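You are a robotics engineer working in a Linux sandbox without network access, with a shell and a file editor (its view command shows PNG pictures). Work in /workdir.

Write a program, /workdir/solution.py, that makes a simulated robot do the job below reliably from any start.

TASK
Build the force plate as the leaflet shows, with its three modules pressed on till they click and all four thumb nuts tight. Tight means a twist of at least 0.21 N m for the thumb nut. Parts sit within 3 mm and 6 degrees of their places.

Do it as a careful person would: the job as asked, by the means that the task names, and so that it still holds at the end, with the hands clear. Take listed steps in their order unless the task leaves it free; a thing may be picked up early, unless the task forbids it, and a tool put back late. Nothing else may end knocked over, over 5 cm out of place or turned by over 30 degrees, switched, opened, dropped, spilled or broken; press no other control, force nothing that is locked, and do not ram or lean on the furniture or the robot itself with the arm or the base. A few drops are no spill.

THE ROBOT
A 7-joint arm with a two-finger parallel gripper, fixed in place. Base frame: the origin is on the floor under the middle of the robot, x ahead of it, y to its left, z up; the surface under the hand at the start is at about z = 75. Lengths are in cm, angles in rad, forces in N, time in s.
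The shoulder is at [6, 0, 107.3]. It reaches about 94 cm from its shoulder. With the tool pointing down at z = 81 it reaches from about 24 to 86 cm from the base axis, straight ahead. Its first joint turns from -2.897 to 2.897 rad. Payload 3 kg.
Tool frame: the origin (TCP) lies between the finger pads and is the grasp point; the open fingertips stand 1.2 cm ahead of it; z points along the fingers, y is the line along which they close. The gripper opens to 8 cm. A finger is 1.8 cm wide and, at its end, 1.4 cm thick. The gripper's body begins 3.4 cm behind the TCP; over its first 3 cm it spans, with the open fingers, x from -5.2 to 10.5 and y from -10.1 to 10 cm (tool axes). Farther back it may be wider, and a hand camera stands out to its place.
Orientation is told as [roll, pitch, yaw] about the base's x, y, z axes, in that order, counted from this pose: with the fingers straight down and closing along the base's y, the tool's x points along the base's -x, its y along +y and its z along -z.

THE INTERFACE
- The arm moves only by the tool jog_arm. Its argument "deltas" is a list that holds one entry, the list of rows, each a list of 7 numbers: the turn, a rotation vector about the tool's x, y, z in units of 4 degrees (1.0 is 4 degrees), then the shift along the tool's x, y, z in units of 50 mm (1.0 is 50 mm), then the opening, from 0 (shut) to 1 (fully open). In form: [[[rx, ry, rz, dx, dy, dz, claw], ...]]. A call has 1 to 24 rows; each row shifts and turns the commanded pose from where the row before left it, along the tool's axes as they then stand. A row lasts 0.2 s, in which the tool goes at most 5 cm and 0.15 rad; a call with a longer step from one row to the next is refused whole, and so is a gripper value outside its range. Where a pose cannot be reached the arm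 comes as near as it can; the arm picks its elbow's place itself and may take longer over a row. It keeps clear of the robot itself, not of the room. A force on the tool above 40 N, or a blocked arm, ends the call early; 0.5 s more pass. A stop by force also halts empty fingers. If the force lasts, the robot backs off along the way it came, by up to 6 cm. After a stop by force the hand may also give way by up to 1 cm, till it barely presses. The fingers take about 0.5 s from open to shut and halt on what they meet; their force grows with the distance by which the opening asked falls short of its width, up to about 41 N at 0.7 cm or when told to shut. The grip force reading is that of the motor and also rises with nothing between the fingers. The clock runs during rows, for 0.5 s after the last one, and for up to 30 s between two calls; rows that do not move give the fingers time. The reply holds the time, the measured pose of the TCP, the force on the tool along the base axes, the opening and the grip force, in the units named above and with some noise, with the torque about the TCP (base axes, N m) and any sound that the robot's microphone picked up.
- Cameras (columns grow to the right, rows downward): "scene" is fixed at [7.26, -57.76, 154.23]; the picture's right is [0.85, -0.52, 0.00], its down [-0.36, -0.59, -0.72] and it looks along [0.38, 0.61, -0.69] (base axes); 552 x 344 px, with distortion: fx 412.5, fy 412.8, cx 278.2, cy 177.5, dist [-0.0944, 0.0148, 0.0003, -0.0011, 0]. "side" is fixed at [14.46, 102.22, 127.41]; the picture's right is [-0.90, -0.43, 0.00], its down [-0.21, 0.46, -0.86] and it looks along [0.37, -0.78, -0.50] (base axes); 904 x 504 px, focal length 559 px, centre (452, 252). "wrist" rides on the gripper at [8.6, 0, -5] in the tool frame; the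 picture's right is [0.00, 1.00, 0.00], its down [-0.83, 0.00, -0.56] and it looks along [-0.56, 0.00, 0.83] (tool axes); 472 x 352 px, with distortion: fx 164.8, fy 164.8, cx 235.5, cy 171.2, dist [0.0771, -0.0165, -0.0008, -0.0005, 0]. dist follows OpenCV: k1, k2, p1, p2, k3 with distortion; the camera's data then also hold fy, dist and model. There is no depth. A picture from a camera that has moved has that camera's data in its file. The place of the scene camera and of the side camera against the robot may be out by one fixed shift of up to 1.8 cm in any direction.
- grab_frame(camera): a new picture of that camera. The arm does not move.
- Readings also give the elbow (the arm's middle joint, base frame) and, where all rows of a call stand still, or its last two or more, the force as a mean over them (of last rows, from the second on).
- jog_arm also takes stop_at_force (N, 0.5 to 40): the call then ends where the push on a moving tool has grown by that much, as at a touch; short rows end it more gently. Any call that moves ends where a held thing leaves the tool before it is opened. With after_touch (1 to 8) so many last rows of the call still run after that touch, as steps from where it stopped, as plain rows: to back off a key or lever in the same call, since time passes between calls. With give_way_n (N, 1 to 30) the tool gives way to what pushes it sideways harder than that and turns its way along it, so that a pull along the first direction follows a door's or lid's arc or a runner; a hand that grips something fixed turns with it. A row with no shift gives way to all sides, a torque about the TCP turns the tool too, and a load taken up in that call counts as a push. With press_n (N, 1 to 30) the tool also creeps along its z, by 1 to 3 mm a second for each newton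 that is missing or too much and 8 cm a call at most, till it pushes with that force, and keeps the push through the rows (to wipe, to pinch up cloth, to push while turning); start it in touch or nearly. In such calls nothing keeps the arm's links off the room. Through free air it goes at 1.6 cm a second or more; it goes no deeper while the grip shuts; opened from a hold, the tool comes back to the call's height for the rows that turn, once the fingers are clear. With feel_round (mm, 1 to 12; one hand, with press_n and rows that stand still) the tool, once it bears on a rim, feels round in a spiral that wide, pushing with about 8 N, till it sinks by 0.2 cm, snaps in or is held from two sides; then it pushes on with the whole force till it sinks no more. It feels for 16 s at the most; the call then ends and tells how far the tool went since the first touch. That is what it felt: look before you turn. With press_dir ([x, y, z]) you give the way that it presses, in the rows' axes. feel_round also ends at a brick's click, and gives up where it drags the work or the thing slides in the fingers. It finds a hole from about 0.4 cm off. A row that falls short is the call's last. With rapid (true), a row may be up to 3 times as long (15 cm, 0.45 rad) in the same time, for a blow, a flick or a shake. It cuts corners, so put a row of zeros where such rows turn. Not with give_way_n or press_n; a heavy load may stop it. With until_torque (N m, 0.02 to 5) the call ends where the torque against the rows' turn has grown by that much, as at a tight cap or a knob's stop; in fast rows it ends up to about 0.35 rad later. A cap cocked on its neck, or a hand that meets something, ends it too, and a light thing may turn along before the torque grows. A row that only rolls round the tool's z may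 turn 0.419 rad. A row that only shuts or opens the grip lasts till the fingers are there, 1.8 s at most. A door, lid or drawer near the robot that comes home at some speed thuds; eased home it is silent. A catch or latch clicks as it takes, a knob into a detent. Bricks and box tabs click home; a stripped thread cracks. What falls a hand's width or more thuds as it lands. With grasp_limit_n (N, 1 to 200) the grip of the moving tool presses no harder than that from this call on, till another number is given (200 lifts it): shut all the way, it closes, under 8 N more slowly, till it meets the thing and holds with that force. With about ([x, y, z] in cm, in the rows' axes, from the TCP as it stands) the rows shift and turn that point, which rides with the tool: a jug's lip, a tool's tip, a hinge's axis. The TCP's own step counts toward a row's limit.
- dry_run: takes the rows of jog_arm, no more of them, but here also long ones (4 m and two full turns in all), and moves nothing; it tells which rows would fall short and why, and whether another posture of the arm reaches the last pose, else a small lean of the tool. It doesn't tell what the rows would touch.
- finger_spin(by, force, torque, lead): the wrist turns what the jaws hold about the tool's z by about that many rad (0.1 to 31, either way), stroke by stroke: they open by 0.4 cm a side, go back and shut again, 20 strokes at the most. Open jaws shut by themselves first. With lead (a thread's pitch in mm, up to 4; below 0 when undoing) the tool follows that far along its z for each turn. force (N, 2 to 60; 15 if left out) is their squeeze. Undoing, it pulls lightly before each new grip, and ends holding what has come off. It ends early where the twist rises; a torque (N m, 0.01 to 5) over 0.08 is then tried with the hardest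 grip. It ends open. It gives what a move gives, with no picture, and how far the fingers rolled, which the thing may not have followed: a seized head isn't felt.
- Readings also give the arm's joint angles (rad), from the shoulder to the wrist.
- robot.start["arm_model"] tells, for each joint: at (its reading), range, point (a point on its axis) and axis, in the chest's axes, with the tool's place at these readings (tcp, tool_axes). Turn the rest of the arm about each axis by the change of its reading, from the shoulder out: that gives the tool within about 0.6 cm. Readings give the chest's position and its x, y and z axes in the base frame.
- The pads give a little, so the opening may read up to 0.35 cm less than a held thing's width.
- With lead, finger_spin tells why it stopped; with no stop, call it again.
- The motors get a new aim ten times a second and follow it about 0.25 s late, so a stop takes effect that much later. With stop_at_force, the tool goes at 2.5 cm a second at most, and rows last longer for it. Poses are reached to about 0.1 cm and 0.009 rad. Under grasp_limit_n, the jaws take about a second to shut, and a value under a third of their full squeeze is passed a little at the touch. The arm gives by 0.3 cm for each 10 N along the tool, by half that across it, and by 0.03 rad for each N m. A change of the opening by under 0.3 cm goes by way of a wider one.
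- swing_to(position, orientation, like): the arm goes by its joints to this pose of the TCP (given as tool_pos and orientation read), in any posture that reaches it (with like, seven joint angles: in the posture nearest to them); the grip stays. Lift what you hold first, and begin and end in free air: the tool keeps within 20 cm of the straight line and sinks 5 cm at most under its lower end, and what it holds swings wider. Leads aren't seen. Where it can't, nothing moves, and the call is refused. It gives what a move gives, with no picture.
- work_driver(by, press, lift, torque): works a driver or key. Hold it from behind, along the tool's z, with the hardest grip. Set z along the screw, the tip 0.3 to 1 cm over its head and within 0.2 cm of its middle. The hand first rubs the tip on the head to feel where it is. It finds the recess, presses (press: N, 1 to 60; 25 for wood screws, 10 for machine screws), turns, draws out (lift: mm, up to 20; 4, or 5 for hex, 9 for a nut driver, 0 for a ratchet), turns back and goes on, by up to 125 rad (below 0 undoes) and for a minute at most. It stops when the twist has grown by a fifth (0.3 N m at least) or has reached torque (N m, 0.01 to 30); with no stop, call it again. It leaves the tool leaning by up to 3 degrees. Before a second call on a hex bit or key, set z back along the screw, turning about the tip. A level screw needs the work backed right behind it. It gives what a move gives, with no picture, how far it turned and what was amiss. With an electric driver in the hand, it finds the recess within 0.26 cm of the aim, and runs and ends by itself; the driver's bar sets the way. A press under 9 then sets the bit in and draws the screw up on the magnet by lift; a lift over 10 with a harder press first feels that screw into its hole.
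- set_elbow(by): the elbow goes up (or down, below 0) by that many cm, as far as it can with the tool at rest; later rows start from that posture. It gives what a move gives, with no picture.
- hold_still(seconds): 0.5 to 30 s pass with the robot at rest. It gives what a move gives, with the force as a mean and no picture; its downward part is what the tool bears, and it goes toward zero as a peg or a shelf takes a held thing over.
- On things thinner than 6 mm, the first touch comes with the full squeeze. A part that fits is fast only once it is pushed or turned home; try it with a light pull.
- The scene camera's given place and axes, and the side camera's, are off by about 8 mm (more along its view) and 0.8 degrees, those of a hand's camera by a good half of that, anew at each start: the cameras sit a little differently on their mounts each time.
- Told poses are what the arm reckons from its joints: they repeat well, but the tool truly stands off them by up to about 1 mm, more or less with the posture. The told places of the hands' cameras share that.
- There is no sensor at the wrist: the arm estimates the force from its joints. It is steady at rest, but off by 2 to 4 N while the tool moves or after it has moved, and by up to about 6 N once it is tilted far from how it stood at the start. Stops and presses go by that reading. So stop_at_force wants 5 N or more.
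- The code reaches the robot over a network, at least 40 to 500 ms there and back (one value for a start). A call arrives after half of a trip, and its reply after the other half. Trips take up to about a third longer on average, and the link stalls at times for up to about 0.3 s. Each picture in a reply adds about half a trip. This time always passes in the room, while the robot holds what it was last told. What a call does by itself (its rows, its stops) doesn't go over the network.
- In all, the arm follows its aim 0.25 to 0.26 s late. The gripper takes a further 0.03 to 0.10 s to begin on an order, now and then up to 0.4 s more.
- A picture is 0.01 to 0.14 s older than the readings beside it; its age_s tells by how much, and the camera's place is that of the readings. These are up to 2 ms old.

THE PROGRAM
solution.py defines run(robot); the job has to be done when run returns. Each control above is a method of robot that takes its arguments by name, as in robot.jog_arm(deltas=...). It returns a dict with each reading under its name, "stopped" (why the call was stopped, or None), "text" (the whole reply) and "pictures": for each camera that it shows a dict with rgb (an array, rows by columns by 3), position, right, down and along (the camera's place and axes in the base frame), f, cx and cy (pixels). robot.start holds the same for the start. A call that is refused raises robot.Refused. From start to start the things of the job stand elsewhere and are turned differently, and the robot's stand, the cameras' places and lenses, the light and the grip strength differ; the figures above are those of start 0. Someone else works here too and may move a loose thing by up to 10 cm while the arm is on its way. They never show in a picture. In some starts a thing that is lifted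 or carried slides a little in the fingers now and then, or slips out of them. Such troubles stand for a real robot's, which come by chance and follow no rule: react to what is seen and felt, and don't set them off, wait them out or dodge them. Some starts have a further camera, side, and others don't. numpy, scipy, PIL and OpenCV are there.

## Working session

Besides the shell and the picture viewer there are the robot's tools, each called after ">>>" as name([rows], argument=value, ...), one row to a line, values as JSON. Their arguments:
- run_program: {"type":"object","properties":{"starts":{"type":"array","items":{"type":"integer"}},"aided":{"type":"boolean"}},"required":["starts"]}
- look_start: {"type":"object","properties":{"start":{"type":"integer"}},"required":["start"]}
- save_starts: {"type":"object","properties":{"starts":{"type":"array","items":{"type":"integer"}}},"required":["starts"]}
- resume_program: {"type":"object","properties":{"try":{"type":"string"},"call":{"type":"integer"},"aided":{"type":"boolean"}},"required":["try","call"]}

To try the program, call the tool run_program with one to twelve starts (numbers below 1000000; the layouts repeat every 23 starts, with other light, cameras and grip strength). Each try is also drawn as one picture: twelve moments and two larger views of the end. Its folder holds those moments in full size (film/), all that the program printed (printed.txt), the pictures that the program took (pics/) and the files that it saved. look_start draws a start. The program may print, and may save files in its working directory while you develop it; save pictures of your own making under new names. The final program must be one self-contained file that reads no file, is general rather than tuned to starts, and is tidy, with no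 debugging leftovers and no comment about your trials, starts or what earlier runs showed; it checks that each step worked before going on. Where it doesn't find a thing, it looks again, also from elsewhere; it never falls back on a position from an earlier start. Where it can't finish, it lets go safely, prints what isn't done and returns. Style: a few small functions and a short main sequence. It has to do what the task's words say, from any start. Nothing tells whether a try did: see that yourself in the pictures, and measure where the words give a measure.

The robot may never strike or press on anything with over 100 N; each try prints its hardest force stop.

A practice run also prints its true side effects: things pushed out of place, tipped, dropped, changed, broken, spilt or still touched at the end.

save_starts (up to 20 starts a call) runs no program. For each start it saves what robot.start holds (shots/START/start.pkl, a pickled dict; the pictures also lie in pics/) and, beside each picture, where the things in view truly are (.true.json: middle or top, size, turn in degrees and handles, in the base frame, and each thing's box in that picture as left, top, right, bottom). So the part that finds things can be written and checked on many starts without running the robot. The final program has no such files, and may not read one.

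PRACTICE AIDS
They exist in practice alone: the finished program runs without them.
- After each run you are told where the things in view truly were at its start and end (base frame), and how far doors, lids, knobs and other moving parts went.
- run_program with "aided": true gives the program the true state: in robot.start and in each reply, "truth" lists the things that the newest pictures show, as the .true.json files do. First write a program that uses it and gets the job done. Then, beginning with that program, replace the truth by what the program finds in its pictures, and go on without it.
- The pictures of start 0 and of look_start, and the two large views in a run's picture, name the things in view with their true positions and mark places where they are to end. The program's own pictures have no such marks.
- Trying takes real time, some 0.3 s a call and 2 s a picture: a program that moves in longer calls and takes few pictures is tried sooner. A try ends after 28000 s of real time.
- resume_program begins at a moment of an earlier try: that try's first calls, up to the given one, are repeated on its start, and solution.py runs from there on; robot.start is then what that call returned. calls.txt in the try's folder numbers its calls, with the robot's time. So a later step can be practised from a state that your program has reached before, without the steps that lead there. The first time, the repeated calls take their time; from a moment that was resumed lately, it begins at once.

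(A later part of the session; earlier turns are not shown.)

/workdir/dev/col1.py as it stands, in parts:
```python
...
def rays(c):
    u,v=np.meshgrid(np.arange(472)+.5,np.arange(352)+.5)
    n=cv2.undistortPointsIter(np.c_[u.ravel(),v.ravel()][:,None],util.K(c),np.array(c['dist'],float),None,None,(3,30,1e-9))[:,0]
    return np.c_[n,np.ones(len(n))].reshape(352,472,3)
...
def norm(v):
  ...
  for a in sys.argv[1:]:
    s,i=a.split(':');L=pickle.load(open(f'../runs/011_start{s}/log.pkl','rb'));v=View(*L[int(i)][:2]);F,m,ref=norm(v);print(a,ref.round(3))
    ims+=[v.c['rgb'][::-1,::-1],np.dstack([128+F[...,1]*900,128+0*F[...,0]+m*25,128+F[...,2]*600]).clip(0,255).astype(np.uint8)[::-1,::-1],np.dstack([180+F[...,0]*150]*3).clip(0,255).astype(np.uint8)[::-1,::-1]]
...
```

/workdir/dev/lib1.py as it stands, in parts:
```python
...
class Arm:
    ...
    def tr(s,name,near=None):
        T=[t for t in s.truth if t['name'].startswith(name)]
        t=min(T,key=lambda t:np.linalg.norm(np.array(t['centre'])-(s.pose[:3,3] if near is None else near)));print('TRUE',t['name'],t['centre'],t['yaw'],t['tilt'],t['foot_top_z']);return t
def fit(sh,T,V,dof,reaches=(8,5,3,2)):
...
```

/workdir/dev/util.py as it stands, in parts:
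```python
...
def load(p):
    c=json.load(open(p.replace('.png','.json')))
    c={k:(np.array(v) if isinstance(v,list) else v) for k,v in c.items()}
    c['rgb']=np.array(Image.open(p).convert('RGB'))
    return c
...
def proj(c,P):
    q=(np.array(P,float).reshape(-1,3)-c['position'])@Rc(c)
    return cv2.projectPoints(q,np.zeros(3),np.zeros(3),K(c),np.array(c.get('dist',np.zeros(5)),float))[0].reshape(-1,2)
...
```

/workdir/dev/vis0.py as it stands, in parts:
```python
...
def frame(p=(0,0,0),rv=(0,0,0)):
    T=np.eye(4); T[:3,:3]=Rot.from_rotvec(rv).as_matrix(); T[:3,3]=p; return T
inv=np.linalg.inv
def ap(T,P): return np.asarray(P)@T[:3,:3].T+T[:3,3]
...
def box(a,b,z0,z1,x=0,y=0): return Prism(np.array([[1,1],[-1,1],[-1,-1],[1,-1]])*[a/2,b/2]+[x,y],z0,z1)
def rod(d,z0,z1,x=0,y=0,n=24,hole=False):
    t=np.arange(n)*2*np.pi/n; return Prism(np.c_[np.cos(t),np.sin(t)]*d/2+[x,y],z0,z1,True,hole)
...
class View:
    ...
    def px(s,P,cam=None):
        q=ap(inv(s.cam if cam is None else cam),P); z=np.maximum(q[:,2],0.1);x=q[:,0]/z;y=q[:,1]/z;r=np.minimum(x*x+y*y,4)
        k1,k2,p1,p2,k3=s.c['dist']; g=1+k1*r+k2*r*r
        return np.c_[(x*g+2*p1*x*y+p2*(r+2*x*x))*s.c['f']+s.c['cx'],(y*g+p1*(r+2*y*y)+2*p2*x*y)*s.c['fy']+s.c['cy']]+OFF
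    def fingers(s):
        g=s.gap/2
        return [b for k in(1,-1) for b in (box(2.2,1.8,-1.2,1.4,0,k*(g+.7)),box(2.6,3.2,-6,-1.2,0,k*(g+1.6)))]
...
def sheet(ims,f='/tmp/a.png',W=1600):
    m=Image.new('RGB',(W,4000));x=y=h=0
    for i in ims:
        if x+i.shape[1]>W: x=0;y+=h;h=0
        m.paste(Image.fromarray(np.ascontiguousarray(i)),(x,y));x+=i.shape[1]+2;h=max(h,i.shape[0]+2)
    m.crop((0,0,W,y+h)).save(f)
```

View /tmp/a.png

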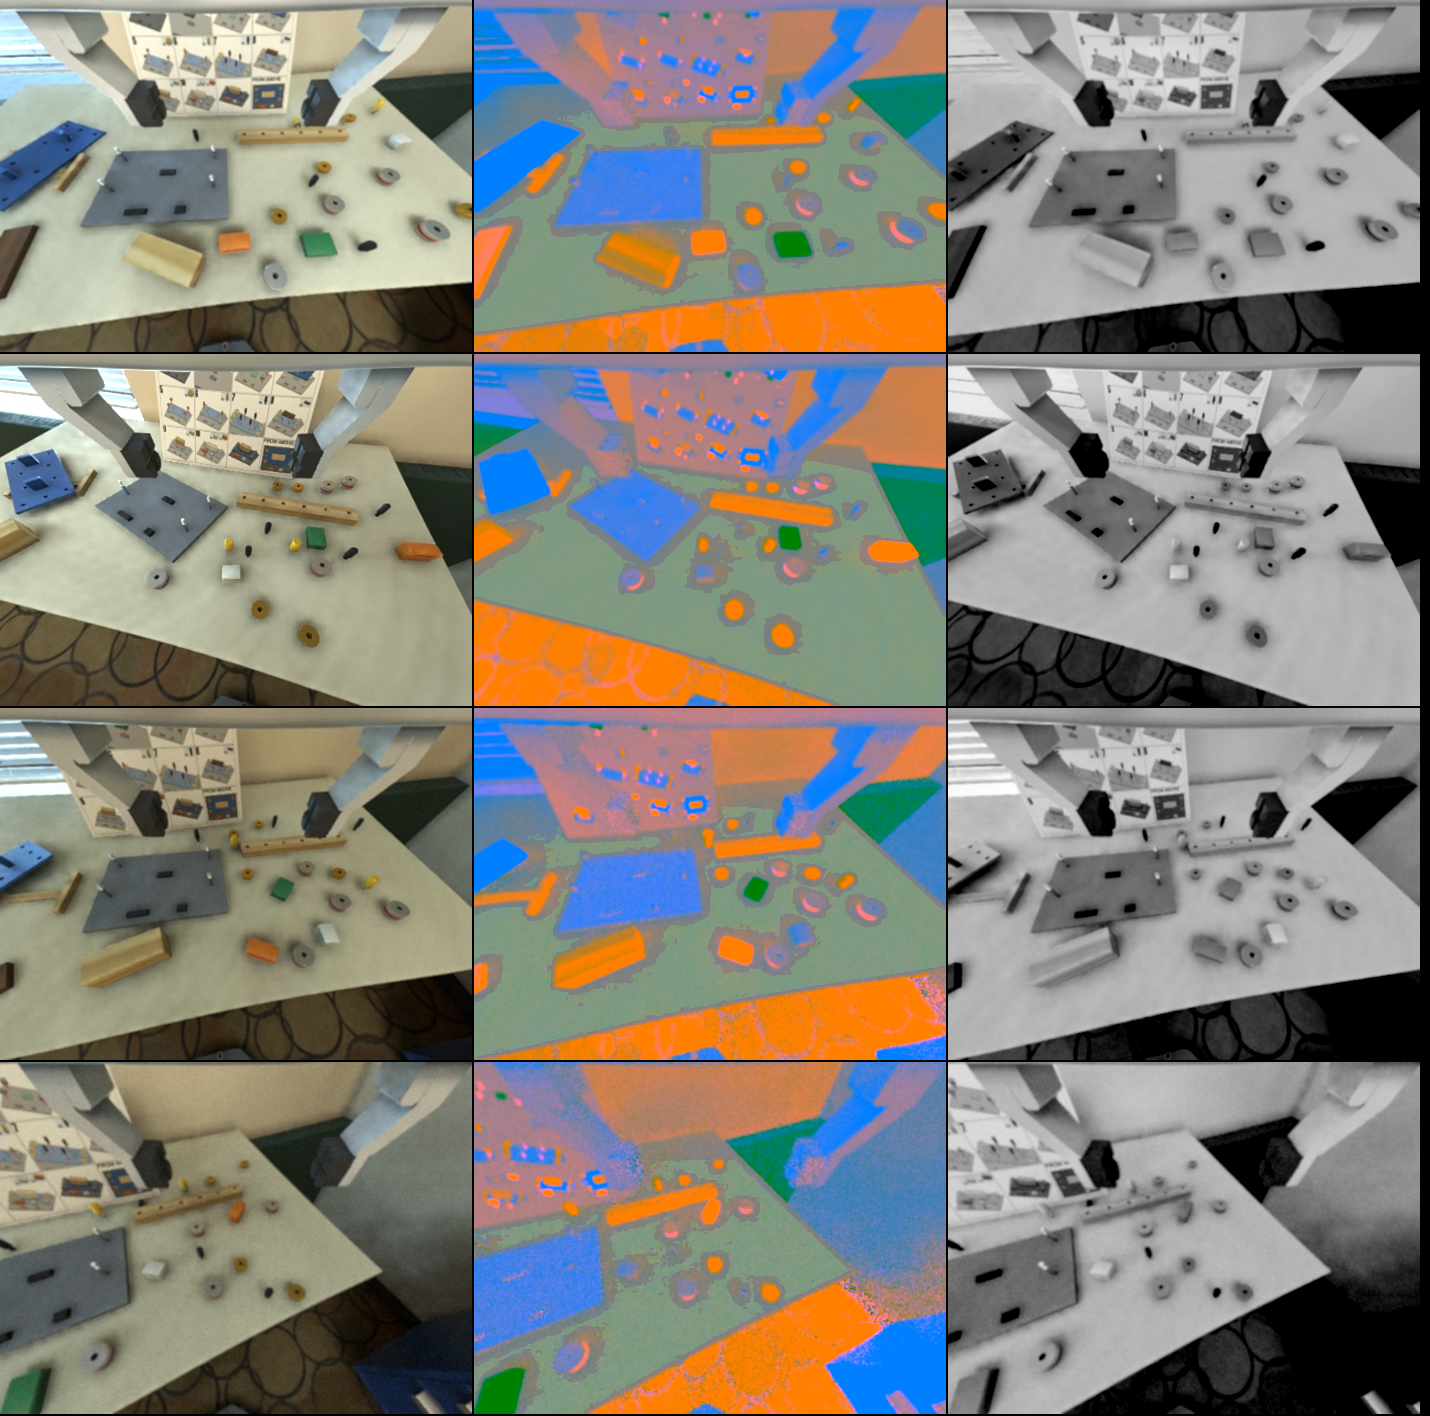

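```bash
cd /workdir/dev; export OMP_NUM_THREADS=1; cat > col2.py <<'E'
from col1 import *
import matplotlib; matplotlib.use('Agg'); import matplotlib.pyplot as plt
SH={'force':box(26,18,1.1,1.2),'load':rod(3.4,0,2.2),'deck':box(24,10.6,0,.6),'fence':rod(1.4,1.3,3.7),'vibration':rod(1.6,1.7,4.2),'backing':box(11.2,4.4,0,1.2),'pine':box(11.2,4.4,0,4.4),'amplifier':box(5,3.6,0,1.8),'battery':box(5.2,2.6,0,3)}
D={k:[] for k in SH};rng=np.random.default_rng(0)
for s in (1,2,5,6,7,8,12,16,17,18):
    L=pickle.load(open(f'../runs/011_start{s}/log.pkl','rb'))
    for r,c,tr in L[:15]:
        v=View(r,c)
        try:F,m,ref=norm(v)
        except Exception as e: print(s,e);continue
        fm=np.zeros((352,472),np.uint8)
        for p in v.fingers(): cv2.fillConvexPoly(fm,cv2.convexHull(v.px(ap(v.tool,p.v)).round().astype(np.int32)),1)
        for t in tr:
            k=t['name'].split()[0]
            if k not in SH or t['tilt']>12: continue
            T=frame((*t['centre'][:2],t['foot_top_z'][0]),(0,0,np.radians(t['yaw'])));P=ap(T,SH[k].v)
            if (ap(inv(v.cam),P)[:,2]<5).any() or np.linalg.norm(P.mean(0)-v.cam[:3,3])>38: continue
            M=np.zeros((352,472),np.uint8);cv2.fillConvexPoly(M,cv2.convexHull(v.px(P).round().astype(np.int32)),1);M=cv2.erode(M,np.ones((7,7)))&(1-fm)
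            X=F[M>0]
            if len(X): D[k].append(X[rng.integers(len(X),size=15)])
fig,ax=plt.subplots(1,2,figsize=(17,10))
for k in D:
    X=np.vstack(D[k]);print(k,len(X),np.percentile(X,[5,50,95],axis=0).T.round(2).tolist());ax[0].plot(X[:,1],X[:,2],'.',ms=2,label=k);ax[1].plot(X[:,0],X[:,2],'.',ms=2)
ax[0].legend(markerscale=8);ax[0].grid();ax[1].grid();plt.tight_layout();plt.savefig('/tmp/a.png',dpi=90)
E
python col2.py 2>&1 | sed 's/000000[0-9]*//g; s/99999[0-9]*//g'
```

```text
Traceback (most recent call last):
  File "/workdir/dev/col2.py", line 2, in <module>
    import matplotlib; matplotlib.use('Agg'); import matplotlib.pyplot as plt
    ^^^^^^^^^^^^^^^^^
ModuleNotFoundError: No module named 'matplotlib'
```

View /tmp/a.png

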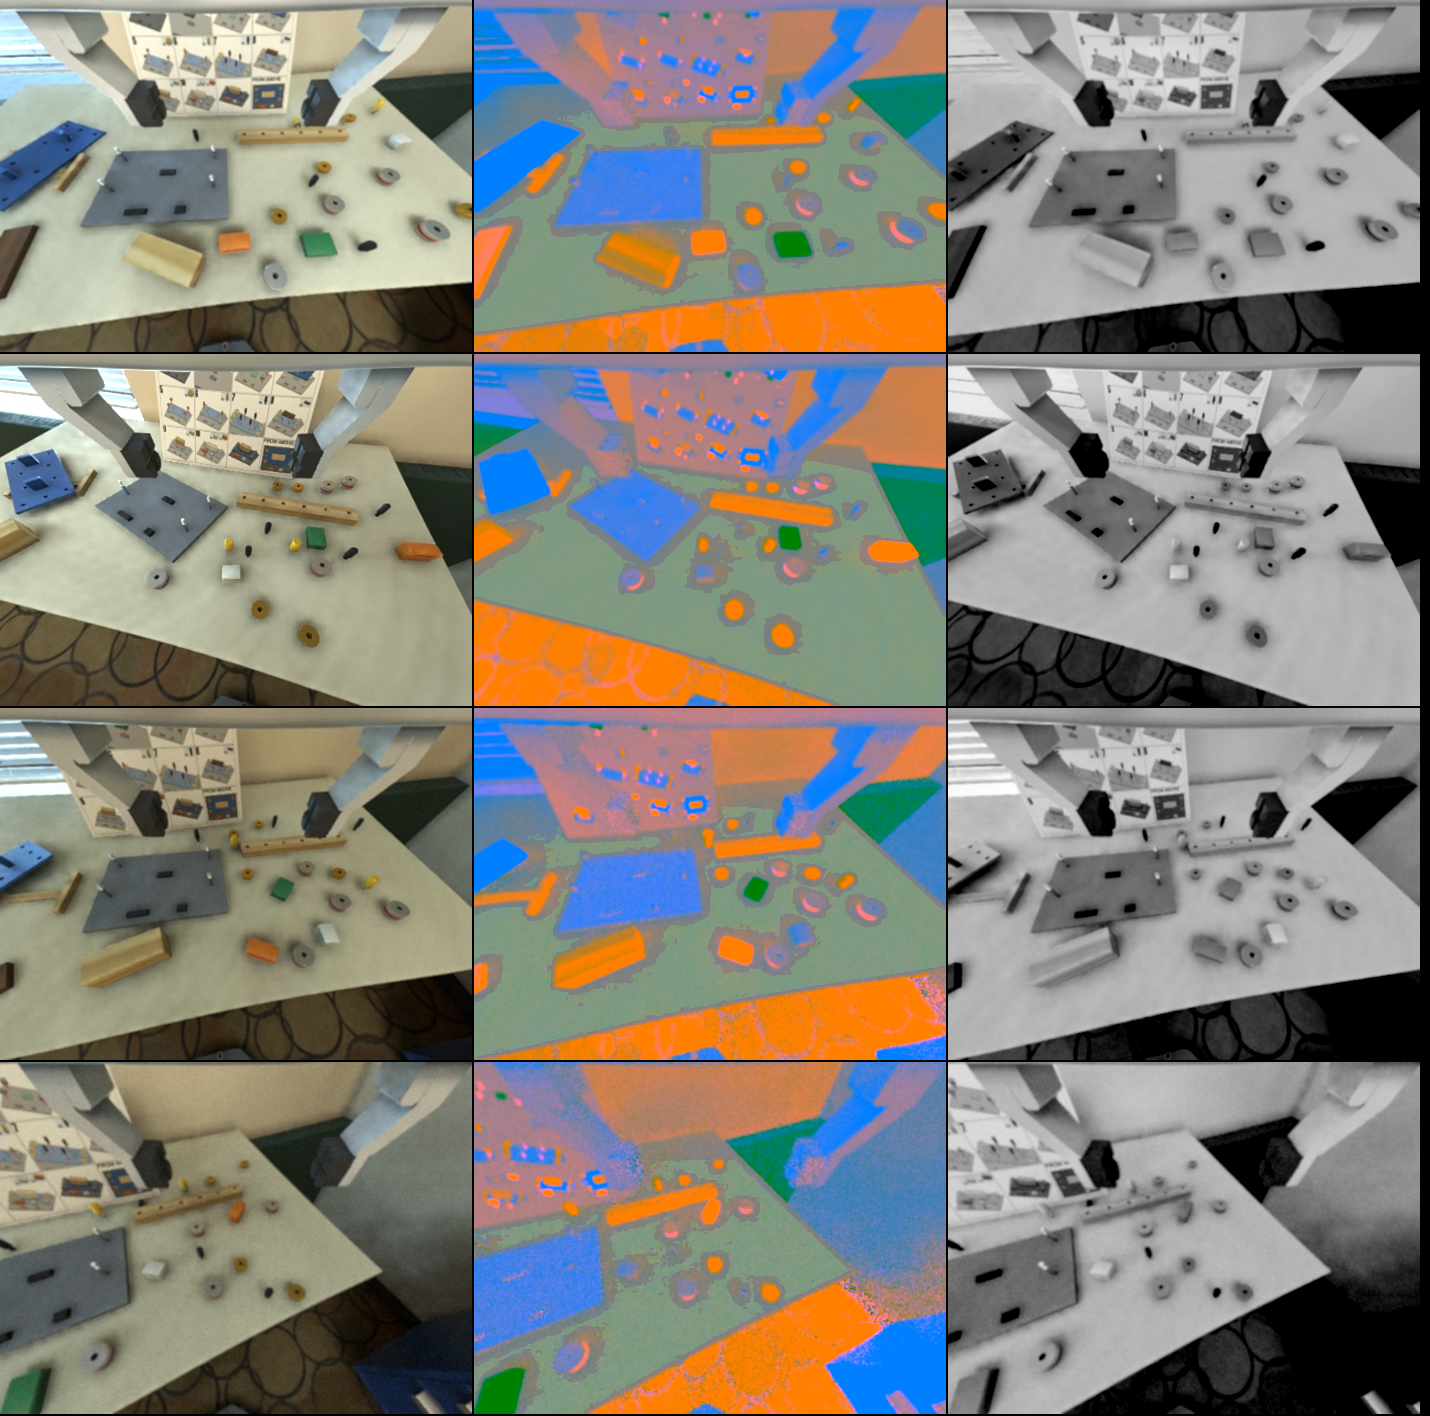

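```bash
cd /workdir/dev; export OMP_NUM_THREADS=1; python - <<'E'
s=open('col2.py').read()
s=s.replace("import matplotlib; matplotlib.use('Agg'); import matplotlib.pyplot as plt\n","ALL=[]\n")
s=s.replace("        for t in tr:","""        hull=np.zeros_like(fm);cv2.fillConvexPoly(hull,cv2.convexHull(np.argwhere(m)[:,::-1].astype(np.int32)),1)
        fl=(cv2.morphologyEx(F.astype(np.float32),cv2.MORPH_GRADIENT,np.ones((3,3))).max(2)<.1)&(fm==0)&(hull>0)&(abs(F[...,1:]).max(2)>.03)
        ALL.append(np.c_[F[fl],c['rgb'][fl]][::3])
        for t in tr:""")
s=s[:s.index('fig,ax')]+'''
for k in D:
    X=np.vstack(D[k]).astype(float);print(k,len(X),np.percentile(X,[5,50,95],axis=0).T.round(2).tolist())
A=np.vstack(ALL);rng.shuffle(A);im=np.full((1000,1600,3),255,np.uint8)
def put(x,y,c): 
    ok=(x>=0)&(x<1600)&(y>=0)&(y<1000);im[y[ok].astype(int),x[ok].astype(int)]=c[ok]
put(400+A[:,1]*450,450-A[:,2]*450,A[:,3:]*.9);put(1450+A[:,0]*300,450-A[:,2]*450,A[:,3:]*.9)
for g in np.arange(-1.2,1,.2):
    cv2.putText(im,'%.1f'%g,(0,int(450-g*450)+4),0,.4,(0,0,0));im[int(450-g*450)%1000,::4]=0
    if g>-.9:cv2.putText(im,'%.1f'%g,(int(390+g*450),990),0,.4,(0,0,0));im[::4,int(400+g*450)]=0
for g in np.arange(-2,.5,.4): cv2.putText(im,'%.1f'%g,(int(1440+g*300),990),0,.4,(0,0,0));im[::4,int(1450+g*300)]=0
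Image.fromarray(im).save('/tmp/a.png')
'''
open('col2.py','w').write(s)
E
python col2.py
```

```text
force 945 [[-0.78, -0.47, -0.35], [-0.09, -0.07, -0.01], [0.13, 0.18, 0.2]]
load 2145 [[-1.02, -0.33, -0.09], [-0.05, 0.03, 0.29], [-0.06, 0.01, 0.13]]
deck 120 [[-1.09, -0.69, -0.29], [-0.5, -0.44, -0.01], [0.0, 0.57, 0.62]]
fence 2610 [[-1.59, -1.28, -0.09], [-0.07, -0.0, 0.04], [-0.05, 0.02, 0.16]]
vibration 945 [[-0.53, -0.15, 0.01], [0.02, 0.15, 0.24], [-1.28, -0.99, -0.04]]
backing 270 [[-1.53, -0.87, -0.45], [-0.41, 0.2, 0.27], [-0.24, -0.11, 0.53]]
pine 795 [[-0.8, -0.23, 0.01], [0.06, 0.12, 0.23], [-0.4, -0.25, -0.13]]
amplifier 765 [[-1.01, -0.42, -0.26], [-0.74, -0.63, -0.1], [-0.31, -0.25, -0.07]]
battery 630 [[-0.98, -0.46, -0.26], [0.21, 0.47, 0.53], [-0.77, -0.62, -0.17]]
```

View /tmp/a.png

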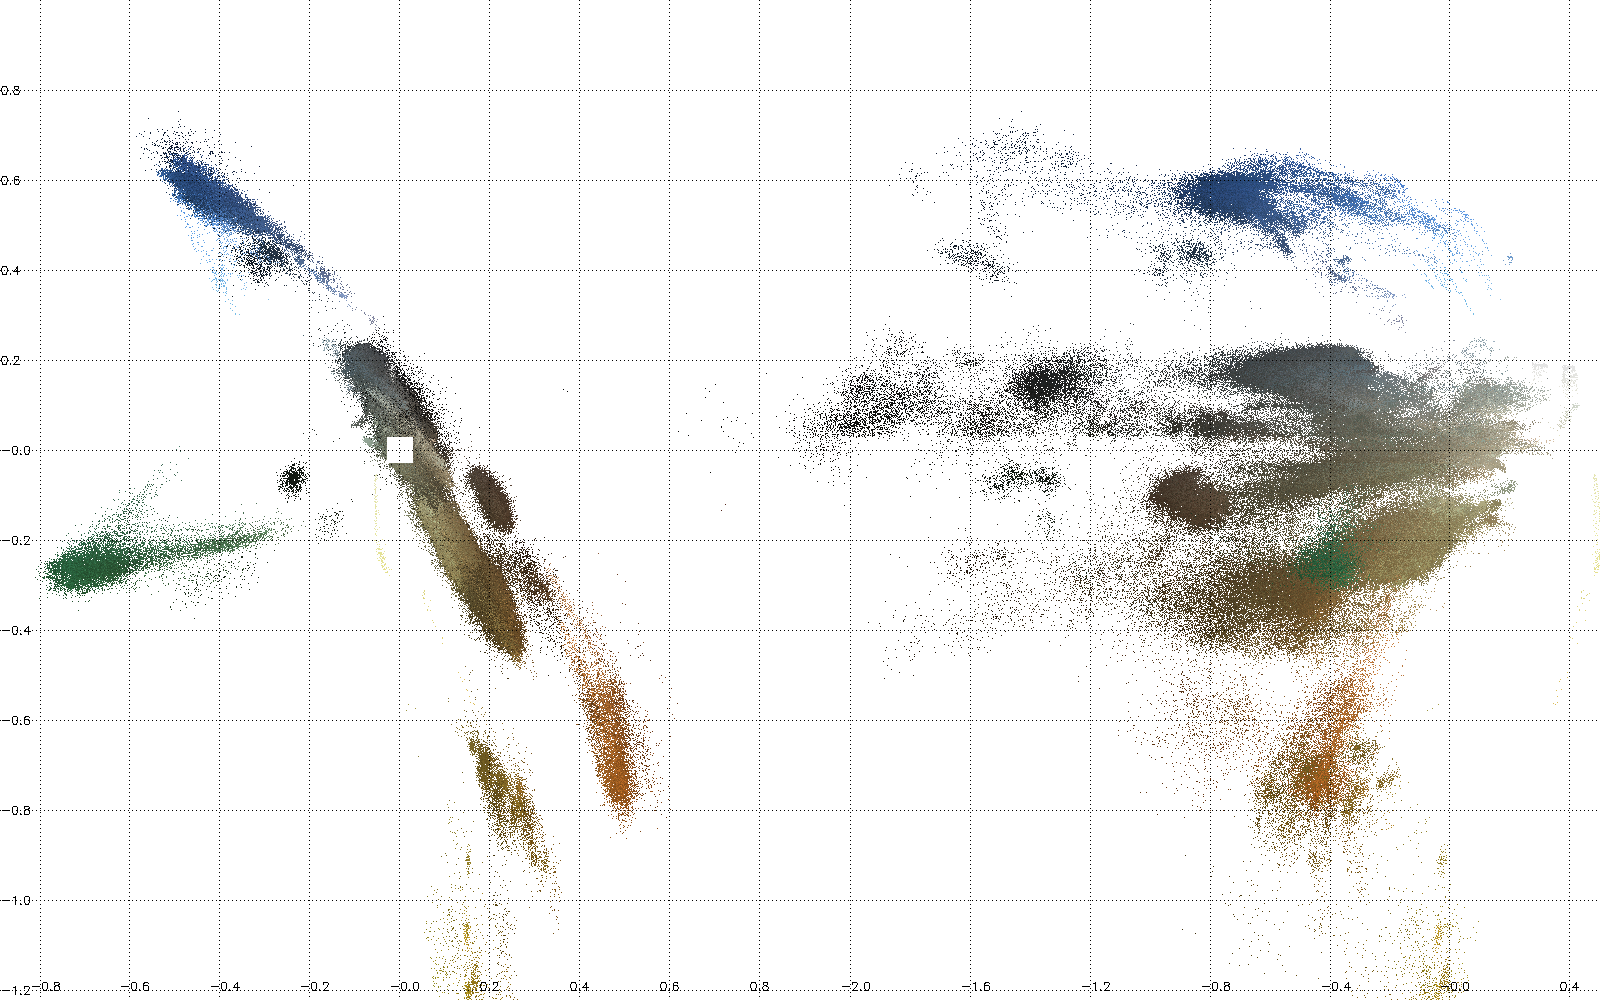

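```bash
cd /workdir/dev; export OMP_NUM_THREADS=1
cat > leaf1.py <<'E'
from col1 import *
import time
print(cv2.__version__)
def cloud(V):
    sift=cv2.SIFT_create();F=[]
    for v in V:
        g=cv2.resize(cv2.cvtColor(v.c['rgb'],cv2.COLOR_RGB2GRAY),None,fx=2,fy=2,interpolation=cv2.INTER_CUBIC);k,d=sift.detectAndCompute(g,None)
        F.append((v.cam[:3,3],util.rays(v.c,np.array([p.pt for p in k])/2+.25),d))
    out=[]
    for i in range(len(F)):
      for j in range(i+1,min(i+3,len(F))):
        (a,ra,da),(b,rb,db)=F[i],F[j]
        for m,n in cv2.BFMatcher().knnMatch(da,db,2):
            if m.distance>.8*n.distance: continue
            A=np.c_[ra[m.queryIdx],-rb[m.trainIdx]];t=np.linalg.lstsq(A,b-a,rcond=None)[0]
            if np.linalg.norm(A@t-b+a)<.4 and t.min()>15: out.append(a+t[0]*A[:,0])
    P=np.array(out);return P[(P[:,2]>78)&(P[:,2]<110)&(np.hypot(P[:,0],P[:,1])<115)]
ims=[]
for s in (1,2,5,6,7,8,12,16,17,18):
    L=pickle.load(open(f'../runs/011_start{s}/log.pkl','rb'));V=[View(*l[:2]) for l in L[:6]];t0=time.time();P=cloud(V)
    best=None;rng=np.random.default_rng(0)
    for _ in range(300):
        a,b,c=P[rng.choice(len(P),3,False)];n=np.cross(b-a,c-a);n/=np.linalg.norm(n)+1e-9
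        if np.linalg.norm(n)<.5: continue
        m=abs((P-a)@n)<.7
        if best is None or m.sum()>best.sum():best=m
    Q=P[best];c=Q.mean(0);n=np.linalg.svd(Q-c)[2][2];n*=np.sign(n[2]);u=np.cross([0,0,1],n);u/=np.linalg.norm(u);w=np.cross(n,u);o=c-w*(c[2]-75)/w[2]
    U=(Q-o)@u;W=(Q-o)@w;o=o+u*(U.min()+U.max())/2
    print(s,len(P),best.sum(),'lean',np.degrees(np.arcsin(n[2])).round(1),'face',np.degrees(np.arctan2(-n[1],-n[0])).round(1),o.round(1),np.ptp(U).round(1),W.min().round(1),W.max().round(1),round(time.time()-t0,1))
    X,Y=np.meshgrid(np.arange(-27,27,1/7),np.arange(38,-5,-1/7));G=o+X.reshape(-1,1)*u+Y.reshape(-1,1)*w
    if s in(1,6,12,17):
      im=cv2.remap(V[3].c['rgb'],*V[3].px(G).reshape(*X.shape,2).astype(np.float32).transpose(2,0,1),cv2.INTER_CUBIC);im[::35,::35]=(255,0,0);ims.append(im)
      c=util.load(f'../shots/{s}/pics/000_scene.png');im=cv2.remap(c['rgb'],*util.proj(c,G).reshape(*X.shape,2).astype(np.float32).transpose(2,0,1),cv2.INTER_CUBIC);ims.append(im)
sheet(ims)
E
python leaf1.py
```

```text
4.12.0
1 69 46 lean 30.4 face 48.5 [54.4 60.4 75. ] 31.6 3.7 22.3 0.8
2 121 78 lean 28.5 face 47.1 [55.7 53.9 75. ] 25.2 3.4 22.2 0.8
5 127 63 lean 29.3 face 45.4 [65.4 58.  75. ] 37.8 4.9 23.5 0.8
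6 128 68 lean 29.8 face 39.2 [53.9 64.8 75. ] 65.9 3.7 22.8 0.8
7 70 49 lean 32.1 face 43.0 [51.9 56.8 75. ] 29.8 4.7 24.6 0.7
8 208 170 lean 30.5 face 2.4 [67.8 14.7 75. ] 42.0 3.6 23.2 0.8
12 152 72 lean 30.7 face -5.1 [83.1 24.4 75. ] 38.1 3.5 22.4 0.8
16 138 92 lean 29.1 face 0.9 [73.7 31.9 75. ] 40.8 3.5 20.8 0.7
17 98 79 lean 31.0 face 45.6 [51.9 56.4 75. ] 40.8 3.5 23.7 0.6
18 73 53 lean 30.4 face 44.4 [53.1 54.6 75. ] 37.8 3.5 17.5 0.7
```

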